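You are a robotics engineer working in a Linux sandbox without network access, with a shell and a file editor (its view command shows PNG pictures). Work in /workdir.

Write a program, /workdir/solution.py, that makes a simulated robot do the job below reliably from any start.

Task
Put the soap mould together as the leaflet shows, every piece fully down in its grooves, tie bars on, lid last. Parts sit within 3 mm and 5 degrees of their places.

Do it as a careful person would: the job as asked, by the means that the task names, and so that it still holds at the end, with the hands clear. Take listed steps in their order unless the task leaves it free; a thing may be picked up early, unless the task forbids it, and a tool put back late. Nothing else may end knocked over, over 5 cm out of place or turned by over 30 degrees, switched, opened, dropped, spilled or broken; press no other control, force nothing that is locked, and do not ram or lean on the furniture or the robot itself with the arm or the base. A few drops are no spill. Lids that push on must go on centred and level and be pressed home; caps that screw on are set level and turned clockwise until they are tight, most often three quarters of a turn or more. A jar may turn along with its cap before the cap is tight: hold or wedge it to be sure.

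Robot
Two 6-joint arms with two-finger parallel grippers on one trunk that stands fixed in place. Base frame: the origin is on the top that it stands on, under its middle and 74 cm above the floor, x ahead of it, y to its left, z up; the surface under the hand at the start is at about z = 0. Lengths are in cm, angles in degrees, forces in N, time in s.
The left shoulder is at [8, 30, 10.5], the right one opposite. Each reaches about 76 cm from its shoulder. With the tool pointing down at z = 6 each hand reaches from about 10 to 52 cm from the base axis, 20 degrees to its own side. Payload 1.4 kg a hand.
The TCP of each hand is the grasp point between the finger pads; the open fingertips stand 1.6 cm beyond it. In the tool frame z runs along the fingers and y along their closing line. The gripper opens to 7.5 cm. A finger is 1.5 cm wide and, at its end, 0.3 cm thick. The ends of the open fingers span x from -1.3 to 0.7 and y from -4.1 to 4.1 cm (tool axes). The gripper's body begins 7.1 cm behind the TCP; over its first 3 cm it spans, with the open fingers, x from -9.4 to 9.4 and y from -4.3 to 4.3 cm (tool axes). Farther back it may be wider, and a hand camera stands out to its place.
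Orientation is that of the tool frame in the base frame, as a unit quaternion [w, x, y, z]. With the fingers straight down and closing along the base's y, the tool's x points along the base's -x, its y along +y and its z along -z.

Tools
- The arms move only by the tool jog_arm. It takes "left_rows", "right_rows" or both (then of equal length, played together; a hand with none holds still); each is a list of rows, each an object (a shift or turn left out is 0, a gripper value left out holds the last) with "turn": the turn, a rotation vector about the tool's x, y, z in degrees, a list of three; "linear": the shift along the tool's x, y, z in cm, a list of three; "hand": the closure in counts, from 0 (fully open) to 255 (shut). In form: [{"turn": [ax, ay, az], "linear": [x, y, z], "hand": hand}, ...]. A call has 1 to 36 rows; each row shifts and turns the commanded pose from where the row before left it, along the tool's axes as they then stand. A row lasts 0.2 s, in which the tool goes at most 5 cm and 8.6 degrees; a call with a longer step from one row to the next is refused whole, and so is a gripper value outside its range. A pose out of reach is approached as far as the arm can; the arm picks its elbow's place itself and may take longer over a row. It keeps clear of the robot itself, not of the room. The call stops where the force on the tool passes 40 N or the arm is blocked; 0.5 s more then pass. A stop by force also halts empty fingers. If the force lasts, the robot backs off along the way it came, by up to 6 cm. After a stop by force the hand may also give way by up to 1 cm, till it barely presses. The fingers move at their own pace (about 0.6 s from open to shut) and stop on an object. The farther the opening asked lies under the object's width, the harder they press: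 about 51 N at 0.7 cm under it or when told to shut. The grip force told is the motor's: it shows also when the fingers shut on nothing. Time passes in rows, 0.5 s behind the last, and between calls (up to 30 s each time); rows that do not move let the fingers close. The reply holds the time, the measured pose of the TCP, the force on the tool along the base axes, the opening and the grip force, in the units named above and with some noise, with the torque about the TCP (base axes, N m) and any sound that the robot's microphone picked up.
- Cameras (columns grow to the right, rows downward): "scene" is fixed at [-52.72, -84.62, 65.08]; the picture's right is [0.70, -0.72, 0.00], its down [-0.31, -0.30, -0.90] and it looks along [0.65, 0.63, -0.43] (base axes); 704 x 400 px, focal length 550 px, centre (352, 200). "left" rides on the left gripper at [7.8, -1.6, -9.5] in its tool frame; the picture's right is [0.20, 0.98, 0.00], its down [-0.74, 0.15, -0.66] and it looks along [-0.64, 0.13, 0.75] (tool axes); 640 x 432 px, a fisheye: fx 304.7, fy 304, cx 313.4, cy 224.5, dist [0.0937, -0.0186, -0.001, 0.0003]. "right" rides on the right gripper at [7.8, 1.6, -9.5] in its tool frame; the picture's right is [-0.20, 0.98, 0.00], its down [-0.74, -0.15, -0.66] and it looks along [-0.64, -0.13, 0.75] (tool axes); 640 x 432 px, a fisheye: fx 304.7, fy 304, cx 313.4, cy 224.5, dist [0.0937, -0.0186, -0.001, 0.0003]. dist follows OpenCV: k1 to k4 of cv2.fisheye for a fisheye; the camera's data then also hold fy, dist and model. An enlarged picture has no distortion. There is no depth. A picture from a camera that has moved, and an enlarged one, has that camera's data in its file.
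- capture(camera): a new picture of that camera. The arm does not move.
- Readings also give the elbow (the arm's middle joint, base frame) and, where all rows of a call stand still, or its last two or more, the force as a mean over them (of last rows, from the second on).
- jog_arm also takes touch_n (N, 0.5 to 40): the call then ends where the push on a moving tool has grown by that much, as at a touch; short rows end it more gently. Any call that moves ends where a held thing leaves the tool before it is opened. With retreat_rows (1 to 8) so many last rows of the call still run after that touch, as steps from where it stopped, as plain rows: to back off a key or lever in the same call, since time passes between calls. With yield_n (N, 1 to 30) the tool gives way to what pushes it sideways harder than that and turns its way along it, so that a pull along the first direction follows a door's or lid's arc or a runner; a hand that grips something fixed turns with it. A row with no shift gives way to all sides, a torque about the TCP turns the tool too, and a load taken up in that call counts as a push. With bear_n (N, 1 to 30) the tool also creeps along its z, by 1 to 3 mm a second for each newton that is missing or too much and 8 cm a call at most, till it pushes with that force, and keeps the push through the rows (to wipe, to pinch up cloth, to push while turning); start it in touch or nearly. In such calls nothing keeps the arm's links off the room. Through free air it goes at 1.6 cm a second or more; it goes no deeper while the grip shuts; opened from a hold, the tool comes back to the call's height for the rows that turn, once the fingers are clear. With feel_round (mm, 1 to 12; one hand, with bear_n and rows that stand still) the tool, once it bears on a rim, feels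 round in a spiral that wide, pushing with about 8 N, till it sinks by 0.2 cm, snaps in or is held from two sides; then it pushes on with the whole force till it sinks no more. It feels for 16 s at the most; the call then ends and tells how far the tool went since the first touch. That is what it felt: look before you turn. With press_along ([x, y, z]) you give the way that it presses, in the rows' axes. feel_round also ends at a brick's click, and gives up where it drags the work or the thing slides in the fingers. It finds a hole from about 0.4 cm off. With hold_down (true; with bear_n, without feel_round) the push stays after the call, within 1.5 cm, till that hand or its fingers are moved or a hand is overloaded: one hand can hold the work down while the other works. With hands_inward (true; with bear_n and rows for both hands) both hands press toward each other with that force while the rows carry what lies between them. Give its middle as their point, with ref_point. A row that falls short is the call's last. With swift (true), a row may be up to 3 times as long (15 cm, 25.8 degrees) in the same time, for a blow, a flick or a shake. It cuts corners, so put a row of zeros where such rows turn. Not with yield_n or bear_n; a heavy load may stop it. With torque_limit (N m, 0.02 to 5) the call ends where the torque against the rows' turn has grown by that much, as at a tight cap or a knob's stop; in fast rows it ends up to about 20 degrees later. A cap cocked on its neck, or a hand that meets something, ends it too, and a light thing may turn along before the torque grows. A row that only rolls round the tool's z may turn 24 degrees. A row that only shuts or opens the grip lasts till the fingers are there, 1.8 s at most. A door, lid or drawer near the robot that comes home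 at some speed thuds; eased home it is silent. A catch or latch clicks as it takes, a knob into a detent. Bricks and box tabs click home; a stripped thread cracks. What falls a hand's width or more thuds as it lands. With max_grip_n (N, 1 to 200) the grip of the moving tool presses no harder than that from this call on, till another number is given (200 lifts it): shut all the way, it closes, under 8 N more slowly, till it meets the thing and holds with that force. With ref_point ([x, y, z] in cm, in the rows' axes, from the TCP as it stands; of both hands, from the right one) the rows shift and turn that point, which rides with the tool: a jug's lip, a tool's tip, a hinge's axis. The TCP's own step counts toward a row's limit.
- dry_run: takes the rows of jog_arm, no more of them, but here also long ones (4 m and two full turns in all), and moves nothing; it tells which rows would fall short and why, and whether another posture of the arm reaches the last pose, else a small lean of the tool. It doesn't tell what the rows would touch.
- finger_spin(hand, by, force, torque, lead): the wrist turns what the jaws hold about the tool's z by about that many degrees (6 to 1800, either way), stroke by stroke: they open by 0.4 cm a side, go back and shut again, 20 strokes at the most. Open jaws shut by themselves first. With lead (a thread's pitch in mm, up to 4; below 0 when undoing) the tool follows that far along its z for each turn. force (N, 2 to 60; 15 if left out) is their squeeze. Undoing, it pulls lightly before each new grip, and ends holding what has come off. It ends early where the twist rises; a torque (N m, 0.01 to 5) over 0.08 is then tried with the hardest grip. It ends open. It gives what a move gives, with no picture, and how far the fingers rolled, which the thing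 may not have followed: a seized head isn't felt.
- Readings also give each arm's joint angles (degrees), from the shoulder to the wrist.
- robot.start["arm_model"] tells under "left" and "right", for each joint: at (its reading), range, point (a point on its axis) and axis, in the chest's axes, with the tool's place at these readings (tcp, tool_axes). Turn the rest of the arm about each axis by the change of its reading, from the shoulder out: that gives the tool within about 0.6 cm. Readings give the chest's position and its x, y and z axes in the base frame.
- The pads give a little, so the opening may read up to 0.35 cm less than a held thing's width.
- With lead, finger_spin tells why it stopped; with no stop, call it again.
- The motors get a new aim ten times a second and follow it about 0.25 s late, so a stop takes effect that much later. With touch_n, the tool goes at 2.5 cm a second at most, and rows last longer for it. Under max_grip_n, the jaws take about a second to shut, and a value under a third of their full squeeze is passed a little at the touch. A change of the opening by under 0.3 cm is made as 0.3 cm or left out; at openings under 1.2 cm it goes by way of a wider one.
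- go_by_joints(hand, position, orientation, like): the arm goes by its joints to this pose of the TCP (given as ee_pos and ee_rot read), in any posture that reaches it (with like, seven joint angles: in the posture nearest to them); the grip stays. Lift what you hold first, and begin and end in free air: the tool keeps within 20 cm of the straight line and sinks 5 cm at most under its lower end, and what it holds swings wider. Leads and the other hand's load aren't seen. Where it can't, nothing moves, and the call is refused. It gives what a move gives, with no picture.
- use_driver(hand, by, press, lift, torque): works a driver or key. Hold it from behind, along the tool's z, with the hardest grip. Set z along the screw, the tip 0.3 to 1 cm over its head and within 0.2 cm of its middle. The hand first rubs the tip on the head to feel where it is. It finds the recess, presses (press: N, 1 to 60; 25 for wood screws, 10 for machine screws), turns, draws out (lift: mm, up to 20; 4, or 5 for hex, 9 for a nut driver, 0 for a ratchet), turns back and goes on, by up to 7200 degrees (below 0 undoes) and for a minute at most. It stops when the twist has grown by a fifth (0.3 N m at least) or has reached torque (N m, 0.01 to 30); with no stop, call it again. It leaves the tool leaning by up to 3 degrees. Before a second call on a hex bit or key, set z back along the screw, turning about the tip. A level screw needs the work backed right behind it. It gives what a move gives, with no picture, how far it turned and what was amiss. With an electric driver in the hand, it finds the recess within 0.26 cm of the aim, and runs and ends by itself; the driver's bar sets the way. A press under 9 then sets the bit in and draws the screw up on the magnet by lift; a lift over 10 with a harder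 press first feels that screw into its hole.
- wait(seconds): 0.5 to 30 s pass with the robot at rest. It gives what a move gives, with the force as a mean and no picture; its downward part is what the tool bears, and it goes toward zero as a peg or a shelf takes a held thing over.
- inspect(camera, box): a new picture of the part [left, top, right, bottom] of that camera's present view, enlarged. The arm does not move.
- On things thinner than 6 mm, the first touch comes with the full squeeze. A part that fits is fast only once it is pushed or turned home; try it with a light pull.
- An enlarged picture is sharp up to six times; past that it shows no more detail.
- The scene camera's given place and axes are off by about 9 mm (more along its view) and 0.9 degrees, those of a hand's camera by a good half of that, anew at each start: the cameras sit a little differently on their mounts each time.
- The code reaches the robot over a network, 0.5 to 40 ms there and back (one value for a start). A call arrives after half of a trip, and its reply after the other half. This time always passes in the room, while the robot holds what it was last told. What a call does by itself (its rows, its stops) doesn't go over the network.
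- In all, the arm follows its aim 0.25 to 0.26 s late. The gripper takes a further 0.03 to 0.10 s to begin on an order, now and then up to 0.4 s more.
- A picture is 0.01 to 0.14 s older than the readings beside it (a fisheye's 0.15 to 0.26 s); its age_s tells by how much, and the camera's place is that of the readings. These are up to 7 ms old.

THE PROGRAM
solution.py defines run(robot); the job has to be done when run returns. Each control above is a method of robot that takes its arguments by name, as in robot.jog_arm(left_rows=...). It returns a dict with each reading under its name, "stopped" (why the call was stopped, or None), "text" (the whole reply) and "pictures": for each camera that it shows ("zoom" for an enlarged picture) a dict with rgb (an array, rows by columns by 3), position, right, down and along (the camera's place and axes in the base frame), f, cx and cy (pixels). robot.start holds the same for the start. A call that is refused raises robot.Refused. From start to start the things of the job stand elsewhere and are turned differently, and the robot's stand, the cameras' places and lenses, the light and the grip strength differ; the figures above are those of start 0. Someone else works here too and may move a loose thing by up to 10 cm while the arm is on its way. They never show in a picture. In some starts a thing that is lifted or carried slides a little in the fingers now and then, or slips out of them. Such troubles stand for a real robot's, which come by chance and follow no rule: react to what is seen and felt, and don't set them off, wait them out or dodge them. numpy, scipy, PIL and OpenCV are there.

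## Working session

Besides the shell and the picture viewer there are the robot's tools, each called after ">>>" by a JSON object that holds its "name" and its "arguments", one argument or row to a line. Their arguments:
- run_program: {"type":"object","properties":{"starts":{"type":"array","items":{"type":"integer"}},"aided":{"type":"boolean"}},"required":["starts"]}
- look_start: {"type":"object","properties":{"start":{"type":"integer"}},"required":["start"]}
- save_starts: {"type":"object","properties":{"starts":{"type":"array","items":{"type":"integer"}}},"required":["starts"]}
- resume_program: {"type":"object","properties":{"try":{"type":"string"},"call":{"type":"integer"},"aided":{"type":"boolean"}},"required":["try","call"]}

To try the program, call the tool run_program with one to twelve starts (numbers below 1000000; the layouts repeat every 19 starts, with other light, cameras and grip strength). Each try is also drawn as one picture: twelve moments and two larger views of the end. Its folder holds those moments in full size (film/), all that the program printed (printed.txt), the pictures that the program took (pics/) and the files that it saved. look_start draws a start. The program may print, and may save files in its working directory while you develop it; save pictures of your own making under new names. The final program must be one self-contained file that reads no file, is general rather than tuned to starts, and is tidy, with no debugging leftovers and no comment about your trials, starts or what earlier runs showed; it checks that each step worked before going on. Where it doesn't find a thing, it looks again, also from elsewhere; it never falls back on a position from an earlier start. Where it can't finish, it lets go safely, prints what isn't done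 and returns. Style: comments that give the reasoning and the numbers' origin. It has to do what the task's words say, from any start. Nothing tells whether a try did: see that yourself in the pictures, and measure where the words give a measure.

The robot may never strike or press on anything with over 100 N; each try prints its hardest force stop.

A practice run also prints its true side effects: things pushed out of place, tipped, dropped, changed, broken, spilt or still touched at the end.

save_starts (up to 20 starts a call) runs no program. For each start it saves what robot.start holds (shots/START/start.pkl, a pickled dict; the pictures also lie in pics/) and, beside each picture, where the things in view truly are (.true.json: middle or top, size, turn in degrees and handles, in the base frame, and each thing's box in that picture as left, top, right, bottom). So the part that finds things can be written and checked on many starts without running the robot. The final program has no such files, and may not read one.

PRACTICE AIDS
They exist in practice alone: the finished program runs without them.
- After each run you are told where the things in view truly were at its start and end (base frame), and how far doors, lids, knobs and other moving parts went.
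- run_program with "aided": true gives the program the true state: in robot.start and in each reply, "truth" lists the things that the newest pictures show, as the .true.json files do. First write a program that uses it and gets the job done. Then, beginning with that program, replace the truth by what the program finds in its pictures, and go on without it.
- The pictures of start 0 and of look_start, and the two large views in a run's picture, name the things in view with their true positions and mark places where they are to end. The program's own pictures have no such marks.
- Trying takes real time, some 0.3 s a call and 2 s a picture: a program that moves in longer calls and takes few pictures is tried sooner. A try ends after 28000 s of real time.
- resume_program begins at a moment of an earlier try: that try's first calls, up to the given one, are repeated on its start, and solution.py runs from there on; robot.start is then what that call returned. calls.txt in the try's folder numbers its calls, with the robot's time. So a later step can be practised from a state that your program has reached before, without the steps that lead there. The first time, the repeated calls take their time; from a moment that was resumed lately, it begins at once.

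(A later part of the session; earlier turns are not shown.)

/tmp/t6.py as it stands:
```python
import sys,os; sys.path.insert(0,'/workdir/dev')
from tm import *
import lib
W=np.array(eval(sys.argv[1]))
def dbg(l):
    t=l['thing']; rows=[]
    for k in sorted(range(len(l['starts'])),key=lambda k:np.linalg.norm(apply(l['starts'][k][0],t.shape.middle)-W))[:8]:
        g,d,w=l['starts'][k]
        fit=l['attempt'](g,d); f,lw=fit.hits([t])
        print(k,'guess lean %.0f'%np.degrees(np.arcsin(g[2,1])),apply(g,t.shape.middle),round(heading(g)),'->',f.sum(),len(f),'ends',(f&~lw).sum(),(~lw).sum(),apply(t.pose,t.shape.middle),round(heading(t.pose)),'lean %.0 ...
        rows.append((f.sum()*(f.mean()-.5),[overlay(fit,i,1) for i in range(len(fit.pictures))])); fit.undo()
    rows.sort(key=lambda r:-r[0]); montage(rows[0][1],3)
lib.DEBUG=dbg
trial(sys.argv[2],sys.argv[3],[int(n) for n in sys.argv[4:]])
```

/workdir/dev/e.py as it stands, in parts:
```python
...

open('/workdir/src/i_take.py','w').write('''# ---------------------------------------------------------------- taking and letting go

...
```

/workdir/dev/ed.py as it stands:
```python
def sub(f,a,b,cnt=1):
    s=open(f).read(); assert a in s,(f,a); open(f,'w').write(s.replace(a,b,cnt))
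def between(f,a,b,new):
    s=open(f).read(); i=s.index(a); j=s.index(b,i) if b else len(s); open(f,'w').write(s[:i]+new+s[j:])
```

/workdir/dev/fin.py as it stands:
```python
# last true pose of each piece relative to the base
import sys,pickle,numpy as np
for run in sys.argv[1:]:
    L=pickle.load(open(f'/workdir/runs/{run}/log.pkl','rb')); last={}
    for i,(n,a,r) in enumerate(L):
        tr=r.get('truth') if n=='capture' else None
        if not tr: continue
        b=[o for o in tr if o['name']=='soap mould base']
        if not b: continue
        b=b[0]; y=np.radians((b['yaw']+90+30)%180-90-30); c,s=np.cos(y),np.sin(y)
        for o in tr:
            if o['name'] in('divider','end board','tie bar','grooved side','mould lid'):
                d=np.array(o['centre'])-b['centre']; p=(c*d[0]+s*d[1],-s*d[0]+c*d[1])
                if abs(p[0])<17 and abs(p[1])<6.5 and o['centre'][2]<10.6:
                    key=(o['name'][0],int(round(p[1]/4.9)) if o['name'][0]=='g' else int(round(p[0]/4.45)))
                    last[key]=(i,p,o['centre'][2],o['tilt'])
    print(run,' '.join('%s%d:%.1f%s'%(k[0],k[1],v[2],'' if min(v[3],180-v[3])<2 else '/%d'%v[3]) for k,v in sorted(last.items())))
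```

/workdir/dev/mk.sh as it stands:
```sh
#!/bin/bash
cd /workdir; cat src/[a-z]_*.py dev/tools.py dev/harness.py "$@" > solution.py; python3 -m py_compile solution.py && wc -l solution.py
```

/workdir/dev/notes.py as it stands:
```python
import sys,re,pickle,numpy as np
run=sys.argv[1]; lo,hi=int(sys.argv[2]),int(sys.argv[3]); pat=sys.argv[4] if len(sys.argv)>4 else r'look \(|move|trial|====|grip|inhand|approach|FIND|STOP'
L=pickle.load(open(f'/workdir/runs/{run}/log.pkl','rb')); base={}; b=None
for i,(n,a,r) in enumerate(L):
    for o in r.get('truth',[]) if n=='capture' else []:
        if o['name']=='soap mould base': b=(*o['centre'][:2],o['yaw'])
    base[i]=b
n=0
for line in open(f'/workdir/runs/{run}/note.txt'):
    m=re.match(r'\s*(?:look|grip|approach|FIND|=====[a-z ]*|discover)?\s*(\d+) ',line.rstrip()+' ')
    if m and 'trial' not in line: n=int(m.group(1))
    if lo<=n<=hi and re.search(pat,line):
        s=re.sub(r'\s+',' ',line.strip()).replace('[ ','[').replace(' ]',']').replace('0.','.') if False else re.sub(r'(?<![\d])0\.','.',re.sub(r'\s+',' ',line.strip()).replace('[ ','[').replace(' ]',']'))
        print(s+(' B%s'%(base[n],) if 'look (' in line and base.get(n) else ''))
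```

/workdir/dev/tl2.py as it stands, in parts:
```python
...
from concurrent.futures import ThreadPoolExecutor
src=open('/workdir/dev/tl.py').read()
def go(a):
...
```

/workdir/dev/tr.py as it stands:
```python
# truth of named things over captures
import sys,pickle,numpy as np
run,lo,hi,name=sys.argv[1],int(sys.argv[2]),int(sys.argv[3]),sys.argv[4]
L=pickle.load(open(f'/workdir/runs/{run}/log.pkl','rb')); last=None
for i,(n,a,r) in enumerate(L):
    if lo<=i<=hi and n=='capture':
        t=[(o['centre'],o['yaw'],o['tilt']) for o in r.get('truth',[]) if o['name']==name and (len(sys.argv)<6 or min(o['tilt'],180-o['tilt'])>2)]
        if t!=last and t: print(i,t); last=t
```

View /workdir/pics/m.png

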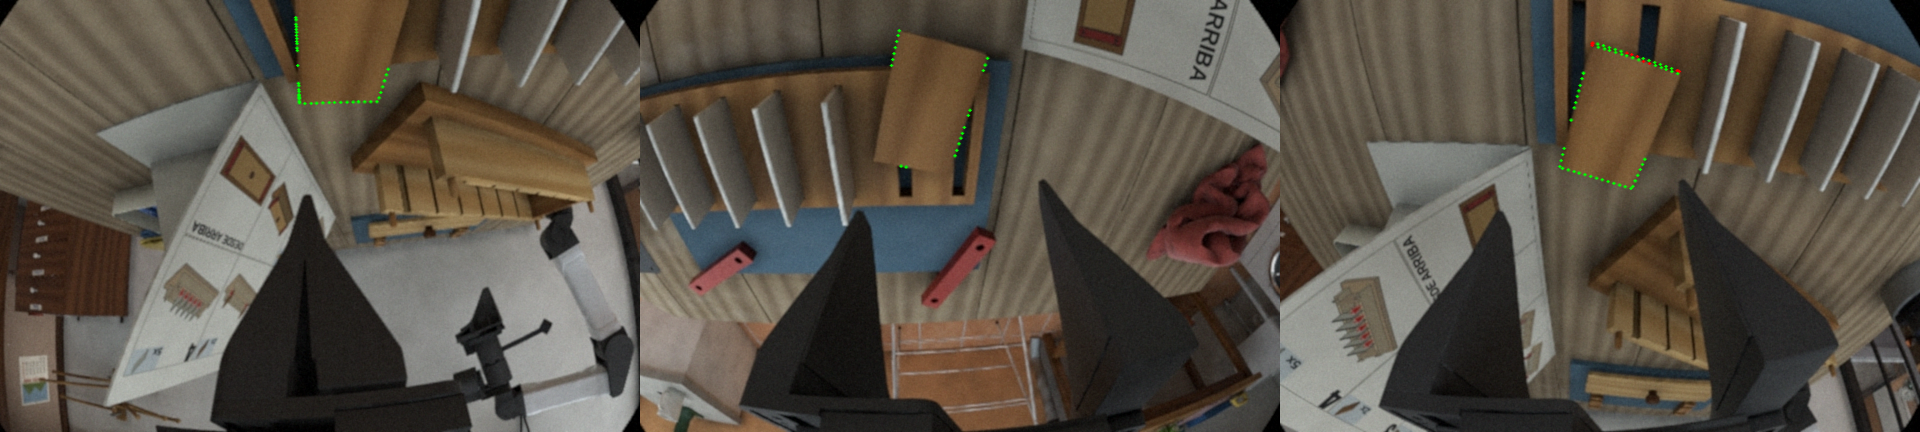

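>>> {"name": "run_program", "arguments": {
  "starts": [1,3,4,6],
  "aided": true
}}

```text
start 1: the program ran to its end; ended at 57 s after 47 calls; force stops 0; side effects: none; picture: runs/029_start1/film.png
truly, at the start (base frame, cm): soap mould base middle [29.2, 5.2, 1.3], turned 22.0 degrees; grooved side middle [41.6, 53.4, 6.0], turned 5.0 degrees; grooved side middle [42.1, 47.9, 6.0], turned -175.0 degrees; mould lid middle [43.1, 37.6, 3.4], turned 5.0 degrees; end board middle [50.2, -21.7, 4.4], turned 3.0 degrees; end board middle [45.6, -22.0, 4.4], turned 3.0 degrees; divider middle [41.0, -22.2, 4.2], turned 3.0 degrees; divider middle [36.4, -22.5, 4.2], turned 3.0 degrees; divider middle [31.8, -22.8, 4.2], turned 3.0 degrees; divider middle [27.2, -23.0, 4.2], turned 3.0 degrees; divider middle [22.6, -23.3, 4.2], turned 3.0 degrees; tie bar middle [33.4, -36.3, 2.2], turned -153.0 degrees; tie bar middle [51.5, -36.2, 2.2], turned -39.0 degrees; soap mould dividers board middle [36.5, -27.5, 1.5], turned -87.0 degrees; soap mould sides board middle [42.5, 43.4, 1.5], turned -85.0 degrees; leaflet middle [64.5, 7.0, 13.3], turned -90.0 degrees
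truly, at the end (base frame, cm): soap mould base middle [26.9, 5.6, 1.3], turned -34.0 degrees; grooved side middle [41.6, 53.4, 6.0], turned 5.0 degrees; grooved side middle [42.1, 47.9, 6.0], turned -175.0 degrees; mould lid middle [43.1, 37.6, 3.4], turned 5.0 degrees; end board middle [50.2, -21.7, 4.4], turned 3.0 degrees; end board middle [45.6, -22.0, 4.4], turned 3.0 degrees; divider middle [41.0, -22.2, 4.2], turned 3.0 degrees; divider middle [36.4, -22.5, 4.2], turned 3.0 degrees; divider middle [31.8, -22.8, 4.2], turned 3.0 degrees; divider middle [27.2, -23.0, 4.2], turned 3.0 degrees; divider middle [22.6, -23.3, 4.2], turned 3.0 degrees; tie bar middle [33.4, -36.3, 2.2], turned -153.0 degrees; tie bar middle [51.5, -36.2, 2.2], turned -39.0 degrees; soap mould dividers board middle [36.5, -27.5, 1.5], turned -87.0 degrees; soap mould sides board middle [42.5, 43.4, 1.5], turned -85.0 degrees
47   File "solution.py", line 1632, in pinch
    way = [grasp] * edges
          ~~~~~~~~^~~~~~~
TypeError: can't multiply sequence by non-int of type 'numpy.bool'

B(27,5,-34)

start 3: the program ran to its end; ended at 18 s after 10 calls; force stops 0; side effects: none; picture: runs/029_start3/film.png
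truly, at the start (base frame, cm): soap mould base middle [25.8, 6.7, 1.3], turned -31.0 degrees; grooved side middle [39.3, 54.1, 6.0], turned 8.0 degrees; grooved side middle [40.1, 48.6, 6.0], turned -172.0 degrees; mould lid middle [40.3, 37.6, 3.4], turned -1.0 degrees; end board middle [50.0, -20.7, 4.4], turned 1.0 degrees; end board middle [45.4, -20.8, 4.4], turned 1.0 degrees; divider middle [40.8, -20.9, 4.2], turned 1.0 degrees; divider middle [36.2, -21.0, 4.2], turned 1.0 degrees; divider middle [31.6, -21.1, 4.2], turned 1.0 degrees; divider middle [27.0, -21.2, 4.2], turned 1.0 degrees; divider middle [22.4, -21.3, 4.2], turned 1.0 degrees; tie bar middle [26.2, -38.3, 2.0], turned 41.0 degrees; tie bar middle [42.1, -35.5, 2.2], turned -120.0 degrees; soap mould dividers board middle [36.1, -26.0, 1.5], turned -89.0 degrees; soap mould sides board middle [40.7, 44.2, 1.5], turned -82.0 degrees; leaflet middle [64.5, 7.0, 13.3], turned -90.0 degrees
truly, at the end (base frame, cm): soap mould base middle [25.8, 6.7, 1.3], turned -31.0 degrees; grooved side middle [39.3, 54.1, 6.0], turned 8.0 degrees; grooved side middle [40.1, 48.6, 6.0], turned -172.0 degrees; mould lid middle [40.3, 37.6, 3.4], turned -1.0 degrees; end board middle [50.0, -20.7, 4.4], turned 1.0 degrees; end board middle [45.4, -20.8, 4.4], turned 1.0 degrees; divider middle [40.8, -20.9, 4.2], turned 1.0 degrees; divider middle [36.2, -21.0, 4.2], turned 1.0 degrees; divider middle [31.6, -21.1, 4.2], turned 1.0 degrees; divider middle [27.0, -21.2, 4.2], turned 1.0 degrees; divider middle [22.4, -21.3, 4.2], turned 1.0 degrees; tie bar middle [26.2, -38.3, 2.0], turned 41.0 degrees; tie bar middle [42.1, -35.5, 2.2], turned -120.0 degrees; soap mould dividers board middle [36.1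, -26.0, 1.5], turned -89.0 degrees; soap mould sides board middle [40.7, 44.2, 1.5], turned -82.0 degrees
10   File "solution.py", line 1632, in pinch
    way = [grasp] * edges
          ~~~~~~~~^~~~~~~
TypeError: can't multiply sequence by non-int of type 'numpy.bool'

B(27,6,-32)

start 4: the program ran to its end; ended at 55 s after 45 calls; force stops 0; side effects: none; picture: runs/029_start4/film.png
truly, at the start (base frame, cm): soap mould base middle [30.3, 7.3, 1.3], turned -172.0 degrees; grooved side middle [40.7, 49.6, 6.0], turned -7.0 degrees; grooved side middle [40.1, 44.2, 6.0], turned 173.0 degrees; mould lid middle [38.9, 33.9, 3.4], turned -7.0 degrees; end board middle [50.5, -26.5, 4.4], turned 0.0 degrees; end board middle [45.9, -26.5, 4.4], turned 0.0 degrees; divider middle [41.3, -26.5, 4.2], turned 0.0 degrees; divider middle [36.7, -26.5, 4.2], turned 0.0 degrees; divider middle [32.1, -26.5, 4.2], turned 0.0 degrees; divider middle [27.5, -26.5, 4.2], turned 0.0 degrees; divider middle [22.9, -26.5, 4.2], turned 0.0 degrees; tie bar middle [24.7, -36.0, 2.2], turned 103.0 degrees; tie bar middle [21.4, -42.3, 2.2], turned 95.0 degrees; soap mould dividers board middle [36.5, -31.5, 1.5], turned -90.0 degrees; soap mould sides board middle [39.6, 39.7, 1.5], turned -97.0 degrees; leaflet middle [64.5, 2.0, 13.3], turned -90.0 degrees
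truly, at the end (base frame, cm): soap mould base middle [29.0, 6.5, 1.3], turned 148.0 degrees; grooved side middle [40.7, 49.6, 6.0], turned -7.0 degrees; grooved side middle [40.1, 44.2, 6.0], turned 173.0 degrees; mould lid middle [38.9, 33.9, 3.4], turned -7.0 degrees; end board middle [50.5, -26.5, 4.4], turned 0.0 degrees; end board middle [45.9, -26.5, 4.4], turned 0.0 degrees; divider middle [41.3, -26.5, 4.2], turned 0.0 degrees; divider middle [36.7, -26.5, 4.2], turned 0.0 degrees; divider middle [32.1, -26.5, 4.2], turned 0.0 degrees; divider middle [27.5, -26.5, 4.2], turned 0.0 degrees; divider middle [22.9, -26.5, 4.2], turned 0.0 degrees; tie bar middle [24.7, -36.0, 2.2], turned 103.0 degrees; tie bar middle [21.4, -42.3, 2.2], turned 95.0 degrees; soap mould dividers board middle [36.5, -31.5, 1.5], turned -90.0 degrees; soap mould sides board middle [39.6, 39.7, 1.5], turned -97.0 degrees
45   File "solution.py", line 1632, in pinch
    way = [grasp] * edges
          ~~~~~~~~^~~~~~~
TypeError: can't multiply sequence by non-int of type 'numpy.bool'

B(28,5,-33)

start 6: the program ran to its end; ended at 59 s after 43 calls; force stops 0; side effects: none; picture: runs/029_start6/film.png
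truly, at the start (base frame, cm): soap mould base middle [30.6, 1.1, 1.3], turned -4.0 degrees; grooved side middle [40.4, 55.0, 6.0], turned -6.0 degrees; grooved side middle [39.8, 49.5, 6.0], turned 174.0 degrees; mould lid middle [35.8, 34.0, 3.4], turned -34.0 degrees; end board middle [50.9, -22.4, 4.4], turned 0.0 degrees; end board middle [46.3, -22.3, 4.4], turned 0.0 degrees; divider middle [41.7, -22.3, 4.2], turned 0.0 degrees; divider middle [37.1, -22.3, 4.2], turned 0.0 degrees; divider middle [32.5, -22.2, 4.2], turned 0.0 degrees; divider middle [27.9, -22.2, 4.2], turned 0.0 degrees; divider middle [23.3, -22.1, 4.2], turned 0.0 degrees; tie bar middle [33.3, -36.2, 2.2], turned -20.0 degrees; tie bar middle [50.2, -40.3, 0.8], turned -85.0 degrees; soap mould dividers board middle [36.8, -27.3, 1.5], turned -90.0 degrees; soap mould sides board middle [39.3, 45.0, 1.5], turned -96.0 degrees; leaflet middle [64.5, 7.0, 13.3], turned -90.0 degrees
truly, at the end (base frame, cm): soap mould base middle [28.6, 5.8, 1.3], turned -35.0 degrees; grooved side middle [40.4, 55.0, 6.0], turned -6.0 degrees; grooved side middle [39.8, 49.5, 6.0], turned 174.0 degrees; mould lid middle [35.8, 34.0, 3.4], turned -34.0 degrees; end board middle [50.9, -22.4, 4.4], turned 0.0 degrees; end board middle [46.3, -22.3, 4.4], turned 0.0 degrees; divider middle [41.7, -22.3, 4.2], turned 0.0 degrees; divider middle [37.1, -22.3, 4.2], turned 0.0 degrees; divider middle [32.5, -22.2, 4.2], turned 0.0 degrees; divider middle [27.9, -22.2, 4.2], turned 0.0 degrees; divider middle [23.3, -22.1, 4.2], turned 0.0 degrees; tie bar middle [33.3, -36.2, 2.2], turned -20.0 degrees; tie bar middle [50.2, -40.3, 0.8], turned -85.0 degrees; soap mould dividers board middle [36.8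, -27.3, 1.5], turned -90.0 degrees; soap mould sides board middle [39.3, 45.0, 1.5], turned -96.0 degrees
43   File "solution.py", line 1632, in pinch
    way = [grasp] * edges
          ~~~~~~~~^~~~~~~
TypeError: can't multiply sequence by non-int of type 'numpy.bool'

B(28,5,-35)
```

```bash
cd /workdir && python3 - <<'E'
import sys; sys.path.insert(0,'/workdir/dev')
from ed import *
sub('/workdir/src/i_take.py',"way = [grasp] * edges","way = [grasp] if edges else []")
E
dev/mk.sh dev/x9.py; python3 -m pyflakes solution.py 2>/dev/null | head
```

```text
2252 solution.py
```

>>> {"name": "run_program", "arguments": {
  "starts": [4],
  "aided": true
}}

```text
start 4: the program ran to its end; ended at 1174 s after 771 calls; force stops 0; side effects: none; picture: runs/030_start4/film.png
truly, at the start (base frame, cm): soap mould base middle [30.3, 7.3, 1.3], turned -172.0 degrees; grooved side middle [40.7, 49.6, 6.0], turned -7.0 degrees; grooved side middle [40.1, 44.2, 6.0], turned 173.0 degrees; mould lid middle [38.9, 33.9, 3.4], turned -7.0 degrees; end board middle [50.5, -26.5, 4.4], turned 0.0 degrees; end board middle [45.9, -26.5, 4.4], turned 0.0 degrees; divider middle [41.3, -26.5, 4.2], turned 0.0 degrees; divider middle [36.7, -26.5, 4.2], turned 0.0 degrees; divider middle [32.1, -26.5, 4.2], turned 0.0 degrees; divider middle [27.5, -26.5, 4.2], turned 0.0 degrees; divider middle [22.9, -26.5, 4.2], turned 0.0 degrees; tie bar middle [24.7, -36.0, 2.2], turned 103.0 degrees; tie bar middle [21.4, -42.3, 2.2], turned 95.0 degrees; soap mould dividers board middle [36.5, -31.5, 1.5], turned -90.0 degrees; soap mould sides board middle [39.6, 39.7, 1.5], turned -97.0 degrees; leaflet middle [64.5, 2.0, 13.3], turned -90.0 degrees
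truly, at the end (base frame, cm): soap mould base middle [27.7, 5.9, 1.3], turned 147.0 degrees; grooved side middle [30.5, 10.1, 5.8], turned -33.0 degrees; grooved side middle [25.0, 1.7, 5.8], turned 147.0 degrees; mould lid middle [27.7, 5.8, 10.2], turned -33.0 degrees; tie bar middle [40.5, -2.4, 9.4], turned 146.0 degrees; tie bar middle [14.9, 14.2, 9.4], turned 146.0 degrees; soap mould dividers board middle [36.5, -31.5, 1.5], turned -90.0 degrees; soap mould sides board middle [39.6, 39.7, 1.5], turned -96.0 degrees
DROP 56 side 3 []
Trying again: the side slipped out
FIND 57 63 side True lean 0 err [ 0.   -0.02  0.05] tilt 0/0
DROP 155 end board 1 []
Trying again: the end board slipped out
FIND 156 162 end board True lean -1 err [ 0.09 -0.03 -0.05] tilt 1/0
DROP 270 divider 2 [([27.7, -26.5, 4.1], 0.0, 6), ([25.1, -26.5, 4.2], 0.0, 64)]
Trying again: the divider slipped out
FIND 271 277 divider False lean 63 err [ 0.06  0.02 -0.03] tilt 63/64
DROP 379 divider 1 [([25.3, -26.5, 3.2], -2.0, 90)]
Trying again: the divider slipped out
FIND 380 386 divider False lean -0 err [-0.09 -0.03 -0.08] tilt 0/0
FIND 425 432 divider False lean -1 err [-0.09 -0.02 -0.08] tilt 1/0
FIND 472 479 divider False lean 89 err [ 0.05  0.   -0.05] tilt 89/90
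PASS_OVER 492
PASS_OVER 505
DROP 587 tie bar 2 []
Trying again: the tie bar slipped out
FIND 588 594 tie bar False lean 0 err [-0.02  0.06 -0.02] tilt 0/0
DROP 683 lid 1 [([38.3, 33.9, 3.4], -7.0, 0)]
Trying again: the lid slipped out
The soap mould is put together.
B(28,5,-33) s+58 s+39 e++77 e++36 d++67 d++44 d++59 d++47 d++92 t+61 t+39
```

```bash
cd /workdir && python3 dev/fin.py 030_start4; cp -r src old/v030; df -h /workdir | tail -1; du -sh runs
```

```text
030_start4 d-2:5.4 d-1:5.4 d0:5.4 d1:5.4 d2:5.4 e-3:5.6 e3:5.6 g-1:5.8 g1:5.8 m0:10.2 t-3:9.4 t3:9.4
/dev/vda        252G  8.3G   73G  11% /
6.8G	runs
```

>>> {"name": "run_program", "arguments": {
  "starts": [1,3,6,2],
  "aided": true
}}

```text
start 1: the program ran to its end; ended at 1421 s after 854 calls; force stops 0; side effects: none; picture: runs/031_start1/film.png
truly, at the start (base frame, cm): soap mould base middle [29.2, 5.2, 1.3], turned 22.0 degrees; grooved side middle [41.6, 53.4, 6.0], turned 5.0 degrees; grooved side middle [42.1, 47.9, 6.0], turned -175.0 degrees; mould lid middle [43.1, 37.6, 3.4], turned 5.0 degrees; end board middle [50.2, -21.7, 4.4], turned 3.0 degrees; end board middle [45.6, -22.0, 4.4], turned 3.0 degrees; divider middle [41.0, -22.2, 4.2], turned 3.0 degrees; divider middle [36.4, -22.5, 4.2], turned 3.0 degrees; divider middle [31.8, -22.8, 4.2], turned 3.0 degrees; divider middle [27.2, -23.0, 4.2], turned 3.0 degrees; divider middle [22.6, -23.3, 4.2], turned 3.0 degrees; tie bar middle [33.4, -36.3, 2.2], turned -153.0 degrees; tie bar middle [51.5, -36.2, 2.2], turned -39.0 degrees; soap mould dividers board middle [36.5, -27.5, 1.5], turned -87.0 degrees; soap mould sides board middle [42.5, 43.4, 1.5], turned -85.0 degrees; leaflet middle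 [64.5, 7.0, 13.3], turned -90.0 degrees
truly, at the end (base frame, cm): soap mould base middle [26.2, 4.9, 1.3], turned -35.0 degrees; grooved side middle [29.0, 8.9, 5.8], turned -34.0 degrees; grooved side middle [23.3, 0.8, 5.8], turned 145.0 degrees; mould lid middle [26.1, 4.8, 10.2], turned -34.0 degrees; tie bar middle [13.5, 13.5, 9.4], turned -35.0 degrees; tie bar middle [38.7, -3.8, 9.4], turned -35.0 degrees; soap mould dividers board middle [36.5, -27.5, 1.5], turned -87.0 degrees; soap mould sides board middle [42.5, 43.4, 1.5], turned -85.0 degrees
DROP 57 side 2 []
Trying again: the side slipped out
FIND 58 64 side False lean -0 err [-0.03  0.02  0.09] tilt 0/0
SLID 76 side [-0.15 -0.01 -1.31 -0.16 -0.06  0.24]
SLID 80 side [ 0.09  0.01 -0.67  0.23 -0.66  0.  ]
FIND 94 100 side False lean -0 err [0.07 0.03 0.02] tilt 0/0
DROP 151 end board 3 [([50.4, -21.7, 4.4], 3.0, 6), ([47.5, -21.8, 4.7], 3.0, 51)]
Trying again: the end board slipped out
FIND 152 158 end board False lean 65 err [-0.08 -0.07  0.1 ] tilt 65/51
FIND 158 164 end board False lean 51 err [ 0.01 -0.04 -0.01] tilt 51/51
ERECT 164
FIND 167 173 end board False lean 68 err [-0.09 -0.11  0.05] tilt 68/51
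NUDGE 173
SLID 190 end board [-0.03  0.11  0.57  0.52  1.44 -0.32]
FIND 222 228 end board False lean -89 err [ 0.83 -0.09 -1.57] tilt 89/36
FIND 231 238 end board False lean -28 err [ 0.34  0.   -0.31] tilt 28/36
ERECT 238
FIND 254 261 end board False lean -35 err [ 0.03 -0.06 -0.06] tilt 35/36
ERECT 261
FIND 279 286 end board True lean -1 err [ 0.04  0.   -0.04] tilt 1/0
DROP 428 divider 2 [([36.6, -22.5, 4.1], 3.0, 6), ([33.3, -23.5, 3.2], -167.0, 90)]
Trying again: the divider slipped out
FIND 429 435 divider False lean 89 err [ 0.02  0.09 -0.04] tilt 90/90
DROP 448 divider 1 [([36.2, -22.5, 4.1], 3.0, 6), ([33.2, -23.5, 3.2], -162.0, 90)]
Trying again: the divider slipped out
FIND 449 455 divider True lean -3 err [-0.08 -0.    0.01] tilt 3/6
FIND 531 538 divider False lean 89 err [-0.01  0.01 -0.01] tilt 90/90
PASS_OVER 550
PASS_OVER 564
DROP 654 tie bar 1 []
Trying again: the tie bar slipped out
DROP 759 lid 1 [([41.9, 37.4, 3.4], 5.0, 0)]
Trying again: the lid slipped out
The soap mould is put together.
B(28,5,-34) s+49 s+44 e++83 e++96 d++56 d++41 d++72 d++44 d++102 t+71 t+35

start 3: the program ran to its end; ended at 814 s after 382 calls; force stops 0; side effects: none; picture: runs/031_start3/film.png
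truly, at the start (base frame, cm): soap mould base middle [25.8, 6.7, 1.3], turned -31.0 degrees; grooved side middle [39.3, 54.1, 6.0], turned 8.0 degrees; grooved side middle [40.1, 48.6, 6.0], turned -172.0 degrees; mould lid middle [40.3, 37.6, 3.4], turned -1.0 degrees; end board middle [50.0, -20.7, 4.4], turned 1.0 degrees; end board middle [45.4, -20.8, 4.4], turned 1.0 degrees; divider middle [40.8, -20.9, 4.2], turned 1.0 degrees; divider middle [36.2, -21.0, 4.2], turned 1.0 degrees; divider middle [31.6, -21.1, 4.2], turned 1.0 degrees; divider middle [27.0, -21.2, 4.2], turned 1.0 degrees; divider middle [22.4, -21.3, 4.2], turned 1.0 degrees; tie bar middle [26.2, -38.3, 2.0], turned 41.0 degrees; tie bar middle [42.1, -35.5, 2.2], turned -120.0 degrees; soap mould dividers board middle [36.1, -26.0, 1.5], turned -89.0 degrees; soap mould sides board middle [40.7, 44.2, 1.5], turned -82.0 degrees; leaflet middle [64.5, 7.0, 13.3], turned -90.0 degrees
truly, at the end (base frame, cm): soap mould base middle [25.8, 6.7, 1.3], turned -31.0 degrees; grooved side middle [28.3, 10.9, 5.8], turned -31.0 degrees; grooved side middle [23.2, 2.5, 5.8], turned 149.0 degrees; mould lid middle [40.3, 37.6, 3.4], turned -1.0 degrees; end board middle [59.2, -33.1, 0.5], turned -6.0 degrees; end board middle [14.2, 13.7, 5.6], turned -31.0 degrees; divider middle [40.8, -20.9, 4.2], turned 1.0 degrees; divider middle [36.2, -21.0, 4.2], turned 1.0 degrees; divider middle [31.6, -21.1, 4.2], turned 1.0 degrees; divider middle [27.0, -21.2, 4.2], turned 1.0 degrees; divider middle [22.4, -21.3, 4.2], turned 1.0 degrees; tie bar middle [26.2, -38.3, 2.0], turned 41.0 degrees; tie bar middle [42.1, -35.5, 2.2], turned -120.0 degrees; soap mould dividers board middle [36.1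, -26.0, 1.5], turned -89.0 degrees; soap mould sides board middle [40.7, 44.2, 1.5], turned -82.0 degrees
DROP 23 side 1 []
Trying again: the side slipped out
FIND 24 30 side False lean -0 err [-0.07  0.04  0.07] tilt 0/0
FIND 71 78 side False lean -0 err [-0.03  0.02  0.11] tilt 0/0
DROP 163 end board 3 [([55.8, -21.0, 1.3], -179.0, 106)]
Trying again: the end board slipped out
FIND 164 170 end board False lean 76 err [ 0.18  0.02 -0.24] tilt 76/106
FIND 170 176 end board False lean 76 err [ 0.13 -0.01 -0.21] tilt 76/106
NUDGE 176
FIND 181 188 end board False lean 89 err [ 0.09 -0.07 -0.06] tilt 91/90
NUDGE 188
FIND 201 208 end board False lean 89 err [ 0.15  0.05 -0.1 ] tilt 91/90
NUDGE 208
FIND 223 230 end board False lean 89 err [ 0.06  0.01 -0.1 ] tilt 91/90
NUDGE 230
FIND 244 251 end board False lean 89 err [ 0.2   0.   -0.09] tilt 91/90
NUDGE 251
FIND 266 273 end board False lean 89 err [ 0.13  0.01 -0.08] tilt 91/90
NUDGE 273
FIND 287 294 end board False lean -89 err [ 0.18 -0.08 -0.06] tilt 89/90
NUDGE 294
FIND 308 315 end board False lean -88 err [ 0.17  0.   -0.13] tilt 88/90
NUDGE 315
FIND 332 339 end board False lean -88 err [ 0.13  0.01 -0.09] tilt 88/90
NUDGE 339
FIND 352 359 end board False lean -89 err [ 0.12  0.03 -0.01] tilt 89/90
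NUDGE 359
Stopped, because the end board could not be gripped. Not done: end board, divider, divider, divider, divider, divider, tie bar, tie bar, clearing the right hand, lid, clearing the left hand, clearing the right hand
B(26,6,-32) s+61 s+34 e++44

start 6: the program ran to its end; ended at 889 s after 432 calls; force stops 0; side effects: none; picture: runs/031_start6/film.png
truly, at the start (base frame, cm): soap mould base middle [30.6, 1.1, 1.3], turned -4.0 degrees; grooved side middle [40.4, 55.0, 6.0], turned -6.0 degrees; grooved side middle [39.8, 49.5, 6.0], turned 174.0 degrees; mould lid middle [35.8, 34.0, 3.4], turned -34.0 degrees; end board middle [50.9, -22.4, 4.4], turned 0.0 degrees; end board middle [46.3, -22.3, 4.4], turned 0.0 degrees; divider middle [41.7, -22.3, 4.2], turned 0.0 degrees; divider middle [37.1, -22.3, 4.2], turned 0.0 degrees; divider middle [32.5, -22.2, 4.2], turned 0.0 degrees; divider middle [27.9, -22.2, 4.2], turned 0.0 degrees; divider middle [23.3, -22.1, 4.2], turned 0.0 degrees; tie bar middle [33.3, -36.2, 2.2], turned -20.0 degrees; tie bar middle [50.2, -40.3, 0.8], turned -85.0 degrees; soap mould dividers board middle [36.8, -27.3, 1.5], turned -90.0 degrees; soap mould sides board middle [39.3, 45.0, 1.5], turned -96.0 degrees; leaflet middle [64.5, 7.0, 13.3], turned -90.0 degrees
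truly, at the end (base frame, cm): soap mould base middle [27.7, 5.1, 1.3], turned -35.0 degrees; grooved side middle [30.5, 9.1, 5.8], turned -35.0 degrees; grooved side middle [24.8, 1.1, 5.8], turned 145.0 degrees; mould lid middle [35.8, 34.0, 3.4], turned -34.0 degrees; end board middle [59.4, -27.5, 0.5], turned -1.0 degrees; end board middle [16.6, 12.9, 5.6], turned -35.0 degrees; divider middle [41.7, -22.3, 4.2], turned 0.0 degrees; divider middle [37.1, -22.3, 4.2], turned 0.0 degrees; divider middle [32.5, -22.2, 4.2], turned 0.0 degrees; divider middle [27.9, -22.2, 4.2], turned 0.0 degrees; divider middle [23.3, -22.1, 4.2], turned 0.0 degrees; tie bar middle [33.3, -36.2, 2.2], turned -20.0 degrees; tie bar middle [50.2, -40.3, 0.8], turned -85.0 degrees; soap mould dividers board middle [36.8, -27.3, 1.5], turned -90.0 degrees; soap mould sides board middle [39.3, 45.0, 1.5], turned -96.0 degrees
DROP 48 side 1 []
Trying again: the side slipped out
FIND 49 55 side False lean 0 err [-0.02 -0.    0.1 ] tilt 0/0
FIND 92 99 side False lean -0 err [ 0.07  0.02 -0.  ] tilt 0/0
DROP 151 end board 2 [([46.3, -22.6, 5.2], 0.0, 11)]
Trying again: the end board slipped out
FIND 152 158 end board False lean 0 err [-0.06 -0.04 -0.03] tilt 10/11
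DROP 172 end board 3 [([56.4, -22.7, 1.3], 180.0, 107), ([46.3, -22.6, 5.2], 0.0, 11)]
Trying again: the end board slipped out
FIND 173 179 end board False lean 75 err [ 0.03  0.06 -0.13] tilt 75/107
FIND 179 185 end board False lean -1 err [-0.02 -0.04 -0.04] tilt 10/11
FIND 220 227 end board False lean 75 err [ 0.07  0.08 -0.19] tilt 75/107
NUDGE 227
FIND 240 247 end board False lean 74 err [ 0.18  0.14 -0.11] tilt 74/105
NUDGE 247
FIND 260 267 end board False lean 74 err [ 0.08  0.05 -0.12] tilt 74/105
NUDGE 267
FIND 280 287 end board False lean 89 err [ 0.04  0.17 -0.01] tilt 89/90
NUDGE 287
FIND 302 309 end board False lean 88 err [-0.01  0.08 -0.05] tilt 91/90
NUDGE 309
FIND 326 333 end board False lean 86 err [-0.07  0.14 -0.03] tilt 93/90
NUDGE 333
FIND 347 354 end board False lean 89 err [ 0.03  0.14 -0.05] tilt 91/90
NUDGE 354
FIND 368 375 end board False lean 88 err [ 0.11  0.13 -0.1 ] tilt 92/90
NUDGE 375
FIND 390 397 end board False lean 89 err [ 0.1   0.11 -0.12] tilt 89/90
NUDGE 397
FIND 411 418 end board False lean 89 err [ 0.14  0.11 -0.15] tilt 89/90
NUDGE 418
Stopped, because the end board could not be gripped. Not done: end board, divider, divider, divider, divider, divider, tie bar, tie bar, clearing the right hand, lid, clearing the left hand, clearing the right hand
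B(28,5,-35) s+56 s+43 e++84

start 2: the program ran to its end; ended at 1034 s after 430 calls; force stops 0; side effects: none; picture: runs/031_start2/film.png
truly, at the start (base frame, cm): soap mould base middle [32.5, 2.8, 1.3], turned 157.0 degrees; grooved side middle [34.3, 46.0, 6.0], turned 3.0 degrees; grooved side middle [34.6, 40.6, 6.0], turned -177.0 degrees; mould lid middle [35.2, 30.3, 3.4], turned 3.0 degrees; end board middle [50.5, -26.5, 4.4], turned 0.0 degrees; end board middle [45.9, -26.5, 4.4], turned 0.0 degrees; divider middle [41.3, -26.5, 4.2], turned 0.0 degrees; divider middle [36.7, -26.5, 4.2], turned 0.0 degrees; divider middle [32.1, -26.5, 4.2], turned 0.0 degrees; divider middle [27.5, -26.5, 4.2], turned 0.0 degrees; divider middle [22.9, -26.5, 4.2], turned 0.0 degrees; tie bar middle [22.1, -41.6, 2.2], turned -13.0 degrees; tie bar middle [55.9, -32.4, 1.1], turned 91.0 degrees; soap mould dividers board middle [36.5, -31.5, 1.5], turned -90.0 degrees; soap mould sides board middle [34.9, 36.1, 1.5], turned -87.0 degrees; leaflet middle [64.5, 2.0, 13.3], turned -90.0 degrees
truly, at the end (base frame, cm): soap mould base middle [28.6, 6.4, 1.3], turned 155.0 degrees; grooved side middle [30.7, 10.8, 5.8], turned -25.0 degrees; grooved side middle [26.4, 1.9, 5.8], turned 155.0 degrees; mould lid middle [35.2, 30.3, 3.4], turned 3.0 degrees; end board middle [57.9, -27.9, 1.7], turned -180.0 degrees; end board middle [16.3, 12.2, 5.6], turned -26.0 degrees; divider middle [41.3, -26.5, 4.2], turned 0.0 degrees; divider middle [36.7, -26.5, 4.2], turned 0.0 degrees; divider middle [32.1, -26.5, 4.2], turned 0.0 degrees; divider middle [27.5, -26.5, 4.2], turned 0.0 degrees; divider middle [22.9, -26.5, 4.2], turned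 0.0 degrees; tie bar middle [22.1, -41.6, 2.2], turned -13.0 degrees; tie bar middle [54.7, -32.6, 1.1], turned 8.0 degrees; soap mould dividers board middle [36.5, -31.5, 1.5], turned -90.0 degrees; soap mould sides board middle [34.9, 36.1, 1.5], turned -87.0 degrees
FIND 20 27 base False lean 0 
DROP 64 side 1 []
Trying again: the side slipped out
FIND 65 71 side False lean 0 err [0.01 0.   0.09] tilt 0/0
FIND 102 108 side False lean -0 err [-0.01 -0.02  0.1 ] tilt 0/0
DROP 154 end board 2 [([45.9, -26.4, 5.2], 0.0, 10)]
Trying again: the end board slipped out
FIND 155 162 end board False lean -0 err [-0.02 -0.01 -0.03] tilt 10/10
DROP 175 end board 3 [([54.7, -26.2, 3.0], -179.0, 100), ([45.9, -26.4, 5.2], 0.0, 10)]
Trying again: the end board slipped out
FIND 176 182 end board False lean -82 err [0.02 0.04 0.05] tilt 82/100
FIND 182 188 end board False lean -0 err [-0.01 -0.01 -0.04] tilt 10/10
FIND 233 240 end board False lean -82 err [0.02 0.03 0.03] tilt 82/100
NUDGE 240
FIND 253 260 end board False lean -78 err [-0.01  0.01 -0.07] tilt 78/104
NUDGE 260
FIND 273 280 end board False lean -79 err [ 0.07  0.02 -0.08] tilt 79/103
NUDGE 280
FIND 292 299 end board False lean -81 err [-0.01  0.02 -0.02] tilt 81/101
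NUDGE 299
FIND 312 320 end board False lean -1 err [-2.16  0.03 -1.66] tilt 1/123
FIND 323 330 end board False lean 56 err [ 0.21 -0.02 -0.01] tilt 56/123
ERECT 330
FIND 348 355 end board False lean 65 err [ 0.21  0.02 -0.09] tilt 65/114
NUDGE 355
FIND 369 388 end board False lean 61 err [-3.16 -3.17  0.32] tilt 61/114
NUDGE 388
FIND 391 398 end board False lean 75 err [ 0.01  0.07 -0.43] tilt 75/114
NUDGE 398
FIND 401 420 end board False lean 62 err [-3.14 -2.31  0.41] tilt 63/114
NUDGE 420
Stopped, because the end board could not be gripped. Not done: end board, divider, divider, divider, divider, divider, tie bar, tie bar, clearing the right hand, lid, clearing the left hand, clearing the right hand
B(27,6,-26) s+50 s+37 e++93
```

```bash
cd /workdir; python3 dev/fin.py 031_start1; python3 dev/notes.py 031_start1 150 300 'best|approach|FIND|discover|grip|look 1[67]|look 2[2-7]' | cut -c1-150; python3 dev/tr.py 031_start1 150 290 'end board' t | cut -c1-120
```

```text
031_start1 d-2:5.4 d-1:5.4 d0:5.4 d1:5.4 d2:5.4 e-3:5.6 e3:5.6 g-1:5.8 g1:5.8 m0:10.2 t-3:9.4 t3:9.4
grip 150 (0,) .0 45.0
FIND 151 drop
FIND 152 end board
discover 158 end board True [46.18 -21.19 3.53] 94 [. .91 .42]
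best 158 end board [] of 8 lean -4
best 158 end board [] of 50 lean 65
FIND 158 end board
look 160 right .80 518 inn [-.07 .11 .01 .06 -.07 .05] chi 2.7
look 162 right .81 708 inn [.18 .07 .01 .19 -.2 .05] chi 3.5
look 164 right .76 395 inn [-.05 .03 -.02 -.09 -.06 .26] chi 2.3
discover 164 end board True [46.63 -21.11 2.81] 94 [-. .78 .63]
best 164 end board [] of 8 lean 51
FIND 164 erect
best 164 end board [4] of 6 lean 51
look 167 right .87 619 inn [.09 -.04 -.04 -.02 .06 .16] chi 3.0
approach 167 end board False [-4.36 .98 -5.57 7.12 -.34 -.64] grasp [-.35 2.14 7.45] -151
best 167 end board [] of 8 lean -3
best 167 end board [] of 8 lean 51
FIND 167 end board
look 169 right .80 530 inn [-.11 . -.12 .13 .07 -.16] chi 3.2
look 171 right .80 721 inn [.16 .05 -.02 .15 -.15 -.03] chi 3.3
look 173 right .85 564 inn [-.05 .03 -.01 -.01 -.28 .22] chi 3.5
discover 173 end board True [46. -21.27 3.63] 94 [.01 .93 .37]
best 173 end board [] of 50 lean 68
FIND 173 nudge
best 173 end board [0] of 15 lean 68
look 176 right .72 197 inn [.04 -.02 .01 .07 .14 .04] chi 2.2
approach 176 end board False [-2.92 .07 -7.48 .05 -.24 -.01] grasp [.05 2.77 3.61] 166
best 176 end board [6] of 8 lean -2
best 176 end board [6] of 8 lean -2
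look 179 right .82 635 inn [.1 -.03 -.03 -. -.01 .21] chi 2.9 ['end board']
approach 186 end board True [-.32 -.16 -.1 .33 -.94 .29] grasp [. . 6.4] 180
grip 187 (0,) .86 59.3
grip 220 (2.66,) 2.67 .1
look 222 right .95 688 inn [.02 -.03 -.1 -.03 .12 .04] chi 4.6
best 222 end board [0] of 50 lean 68
FIND 222 end board
look 224 right .90 569 inn [-.08 .07 .03 -.11 .01 .1] chi 2.1
look 226 right .75 578 inn [.1 .15 .11 -.18 .06 -.17] chi 3.8
look 228 right .72 370 inn [.02 .03 -.02 .07 .08 .11] chi 2.0
discover 228 end board True [52.27 -20.9 3.49] 94 [. -1. .01]
best 228 end board [0] of 50 lean -89
look 231 right .97 470 inn [.09 .08 -.01 .14 .04 -.03] chi 1.7 ['end board']
approach 231 end board False [.04 .55 -7.31 3.52 .05 -.56] grasp [-2.5 -1.51 3.] 180
best 231 end board [0] of 50 lean -89
FIND 231 end board
look 234 right .79 680 inn [.06 . -.03 -.11 -.05 .03] chi 2.2
look 236 right .92 489 inn [.02 .17 .06 -.08 -.12 .24] chi 4.9
look 238 right .80 494 inn [-.04 -. -.02 -.07 -.07 -.09] chi 2.8
discover 238 end board True [47.39 -21.09 2.13] -86 [-. -.47 .88]
best 238 end board [] of 8 lean -28
FIND 238 erect
best 238 end board [5] of 6 lean -28
look 241 right .88 630 inn [.03 -.02 -.03 -.12 .09 .05] chi 2.6
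look 243 right .86 656 inn [.03 -.02 .01 .02 .07 .12] chi 3.0
look 248 right .84 637 inn [.07 . -.03 .1 .01 .07] chi 2.5
approach 249 end board True [.22 -.09 .24 .84 -.05 .18] grasp [.33 -1.43 8.04] 18
grip 253 (.0,) .0 45.3
best 254 end board [] of 8 lean -29
FIND 254 end board
look 257 right .81 567 inn [-.08 -.02 -.1 .07 .06 -.13] chi 3.1
look 259 right .88 752 inn [.08 .07 .01 .11 -.08 .07] chi 2.2
look 261 right .79 596 inn [-.08 .01 .01 -.08 -.18 .24] chi 3.1
discover 261 end board True [46.79 -21.16 2.56] -86 [-.01 -.57 .82]
best 261 end board [] of 8 lean -35
FIND 261 erect
best 261 end board [5] of 6 lean -35
look 264 right .89 619 inn [-.01 -.03 -.02 -.08 .2 .06] chi 2.5
look 266 right .93 639 inn [.08 .13 . -.03 -.01 -.11] chi 4.4
look 271 right .88 618 inn [.04 -.09 -.02 -.02 .04 .09] chi 2.9
approach 274 end board True [-.01 -.27 .37 1. .05 .53] grasp [.32 -1.66 7.9] 21
grip 278 (.0,) .0 45.1
best 279 end board [] of 8 lean -36
FIND 279 end board
discover 286 end board True [47.15 -21.19 1.35] 94 [.01 -.01 1.]
best 286 end board [0] of 8 lean -1
approach 293 end board True [.04 -.07 .07 .37 -.25 -.2] grasp [. . 4.4] 180
grip 294 (0,) .89 59.0
151 [([50.4, -21.7, 4.4], 3.0, 6), ([47.5, -21.8, 4.7], 3.0, 51)]
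190 [([49.6, -21.5, 12.6], -2.0, 7), ([47.1, -21.8, 5.1], 3.0, 36)]
193 [([47.1, -21.8, 5.1], 3.0, 36)]
196 [([15.4, 13.2, 12.6], -35.0, 10), ([47.1, -21.8, 5.1], 3.0, 36)]
203 [([15.2, 13.1, 12.7], -35.0, 10), ([47.1, -21.8, 5.1], 3.0, 36)]
210 [([15.4, 13.0, 12.8], -35.0, 10), ([47.1, -21.8, 5.1], 3.0, 36)]
213 [([15.4, 13.2, 11.3], -35.0, 10), ([47.1, -21.8, 5.1], 3.0, 36)]
215 [([15.4, 13.0, 9.6], -35.0, 10), ([47.1, -21.8, 5.1], 3.0, 36)]
222 [([47.1, -21.8, 5.1], 3.0, 36)]
```

```bash
cd /workdir/dev && rm -f ../pics/m.png; OMP_NUM_THREADS=1 python3 /tmp/t6.py "(46.5,-21.8,4.7)" 031_start1 ends:0 154 156 158 2>&1 | grep -v Warn
```

```text
82 guess lean 0 [ 46.5 -21.5   4.4] -86 -> 47 134 ends 14 54 [ 46.34 -21.2    4.19] -88 lean -0 unrest 0.23 chi2 5.5 merit 0.0
8 guess lean -0 [ 47.22 -21.61   5.16] 94 -> 31 160 ends 20 65 [ 47.21 -21.41   5.15] 95 lean 1 unrest 0.04 chi2 6.1 merit 0.0
9 guess lean -0 [ 47.22 -21.61   5.16] 94 -> 54 83 ends 16 44 [ 49.72 -20.96   5.01] 97 lean 25 unrest 0.79 chi2 52.2 merit 14.0
30 guess lean -66 [ 45.85 -21.2    4.67] 94 -> 33 109 ends 9 43 [ 45.82 -21.31   4.61] 94 lean -66 unrest 0.07 chi2 2.4 merit 0.0
31 guess lean -66 [ 45.85 -21.2    4.67] 94 -> 18 37 ends 9 28 [ 45.76 -21.25   3.76] 93 lean -80 unrest 0.34 chi2 12.6 merit 0.0
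24 guess lean -78 [ 46.05 -21.19   4.11] 94 -> 15 46 ends 9 32 [ 45.98 -21.18   3.89] 93 lean -81 unrest 0.11 chi2 17.7 merit 0.0
25 guess lean -78 [ 46.05 -21.19   4.11] 94 -> 16 31 ends 14 27 [ 46.15 -21.9    3.17] 89 lean -82 unrest 0.80 chi2 18.1 merit 0.0
2 guess lean -0 [ 47.18 -21.11   4.4 ] 94 -> 29 139 ends 12 54 [ 47.08 -21.12   4.36] 94 lean -1 unrest 0.08 chi2 5.2 merit 0.0
031_start1 ends:0 [154, 156, 158] at [ 47.31 -21.86   4.61] err [-0.19 -0.06 -0.09] tilt 54/51 unrest 0.43 20s
```

```bash
cd /workdir/dev && rm -f ../pics/m.png; sed -i 's/\[:8\]:/[:14]:/' /tmp/t6.py; OMP_NUM_THREADS=1 python3 /tmp/t6.py "(49.0,-21.2,4.7)" 031_start1 ends:0 169 171 173 2>&1 | grep -v Warn | cut -c1-170
```

```text
34 guess lean 36 [ 48.43 -21.08   5.14] 94 -> 19 49 ends 19 49 [ 48.6  -20.98   5.03] 94 lean 37 unrest 0.21 chi2 10.7 merit 0.0
35 guess lean 36 [ 48.43 -21.08   5.14] 94 -> 34 41 ends 30 37 [ 48.95 -20.98   4.67] 94 lean 50 unrest 0.28 chi2 11.7 merit 43.9
48 guess lean 30 [ 49.16 -21.04   5.85] 94 -> 44 121 ends 33 74 [ 49.19 -20.86   5.7 ] 94 lean 30 unrest 0.24 chi2 13.6 merit 0.0
49 guess lean 30 [ 49.16 -21.04   5.85] 94 -> 23 34 ends 23 34 [ 49.72 -20.93   5.4 ] 94 lean 45 unrest 0.08 chi2 13.7 merit -40.1
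36 guess lean 54 [ 47.89 -21.12   5.16] 94 -> 30 36 ends 28 34 [ 48.28 -21.23   4.85] 94 lean 56 unrest 0.37 chi2 63.5 merit 40.4
37 guess lean 54 [ 47.89 -21.12   5.16] 94 -> 30 81 ends 30 36 [ 48.42 -21.05   4.38] 94 lean 52 unrest 0.28 chi2 8.8 merit 0.0
70 guess lean 0 [ 49.06 -21.04   6.  ] 94 -> 44 239 ends 25 77 [ 48.92 -20.65   5.99] 94 lean -1 unrest 0.06 chi2 14.6 merit 0.0
71 guess lean 0 [ 49.06 -21.04   6.  ] 94 -> 69 125 ends 15 47 [ 50.12 -20.69   5.62] 94 lean 8 unrest 0.42 chi2 12.4 merit 0.0
28 guess lean 66 [ 47.61 -21.14   4.67] 94 -> 19 71 ends 19 31 [ 47.66 -21.19   4.55] 95 lean 67 unrest 0.11 chi2 7.2 merit 0.0
29 guess lean 66 [ 47.61 -21.14   4.67] 94 -> 26 30 ends 25 29 [ 48.74 -21.06   4.72] 94 lean 54 unrest 0.33 chi2 28.2 merit 44.3
58 guess lean 21 [ 49.74 -21.     5.98] 94 -> 71 206 ends 18 68 [ 49.69 -20.92   6.06] 94 lean 21 unrest -0.08 chi2 3.1 merit 0.0
59 guess lean 21 [ 49.74 -21.     5.98] 94 -> 45 90 ends 18 35 [ 49.46 -20.85   4.68] 94 lean 36 unrest 0.40 chi2 34.5 merit 0.0
22 guess lean 78 [ 47.6  -21.14   4.1 ] 94 -> 14 86 ends 14 30 [ 47.59 -21.17   4.14] 94 lean 77 unrest -0.00 chi2 1.5 merit 0.0
23 guess lean 78 [ 47.6  -21.14   4.1 ] 94 -> 14 26 ends 14 26 [ 47.37 -21.2    4.57] 96 lean 70 unrest -0.06 chi2 4.5 merit 0.0
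031_start1 ends:0 [169, 171, 173] at [ 47.41 -21.88   4.71] err [-0.09 -0.08  0.01] tilt 54/51 unrest 0.33 19s
```

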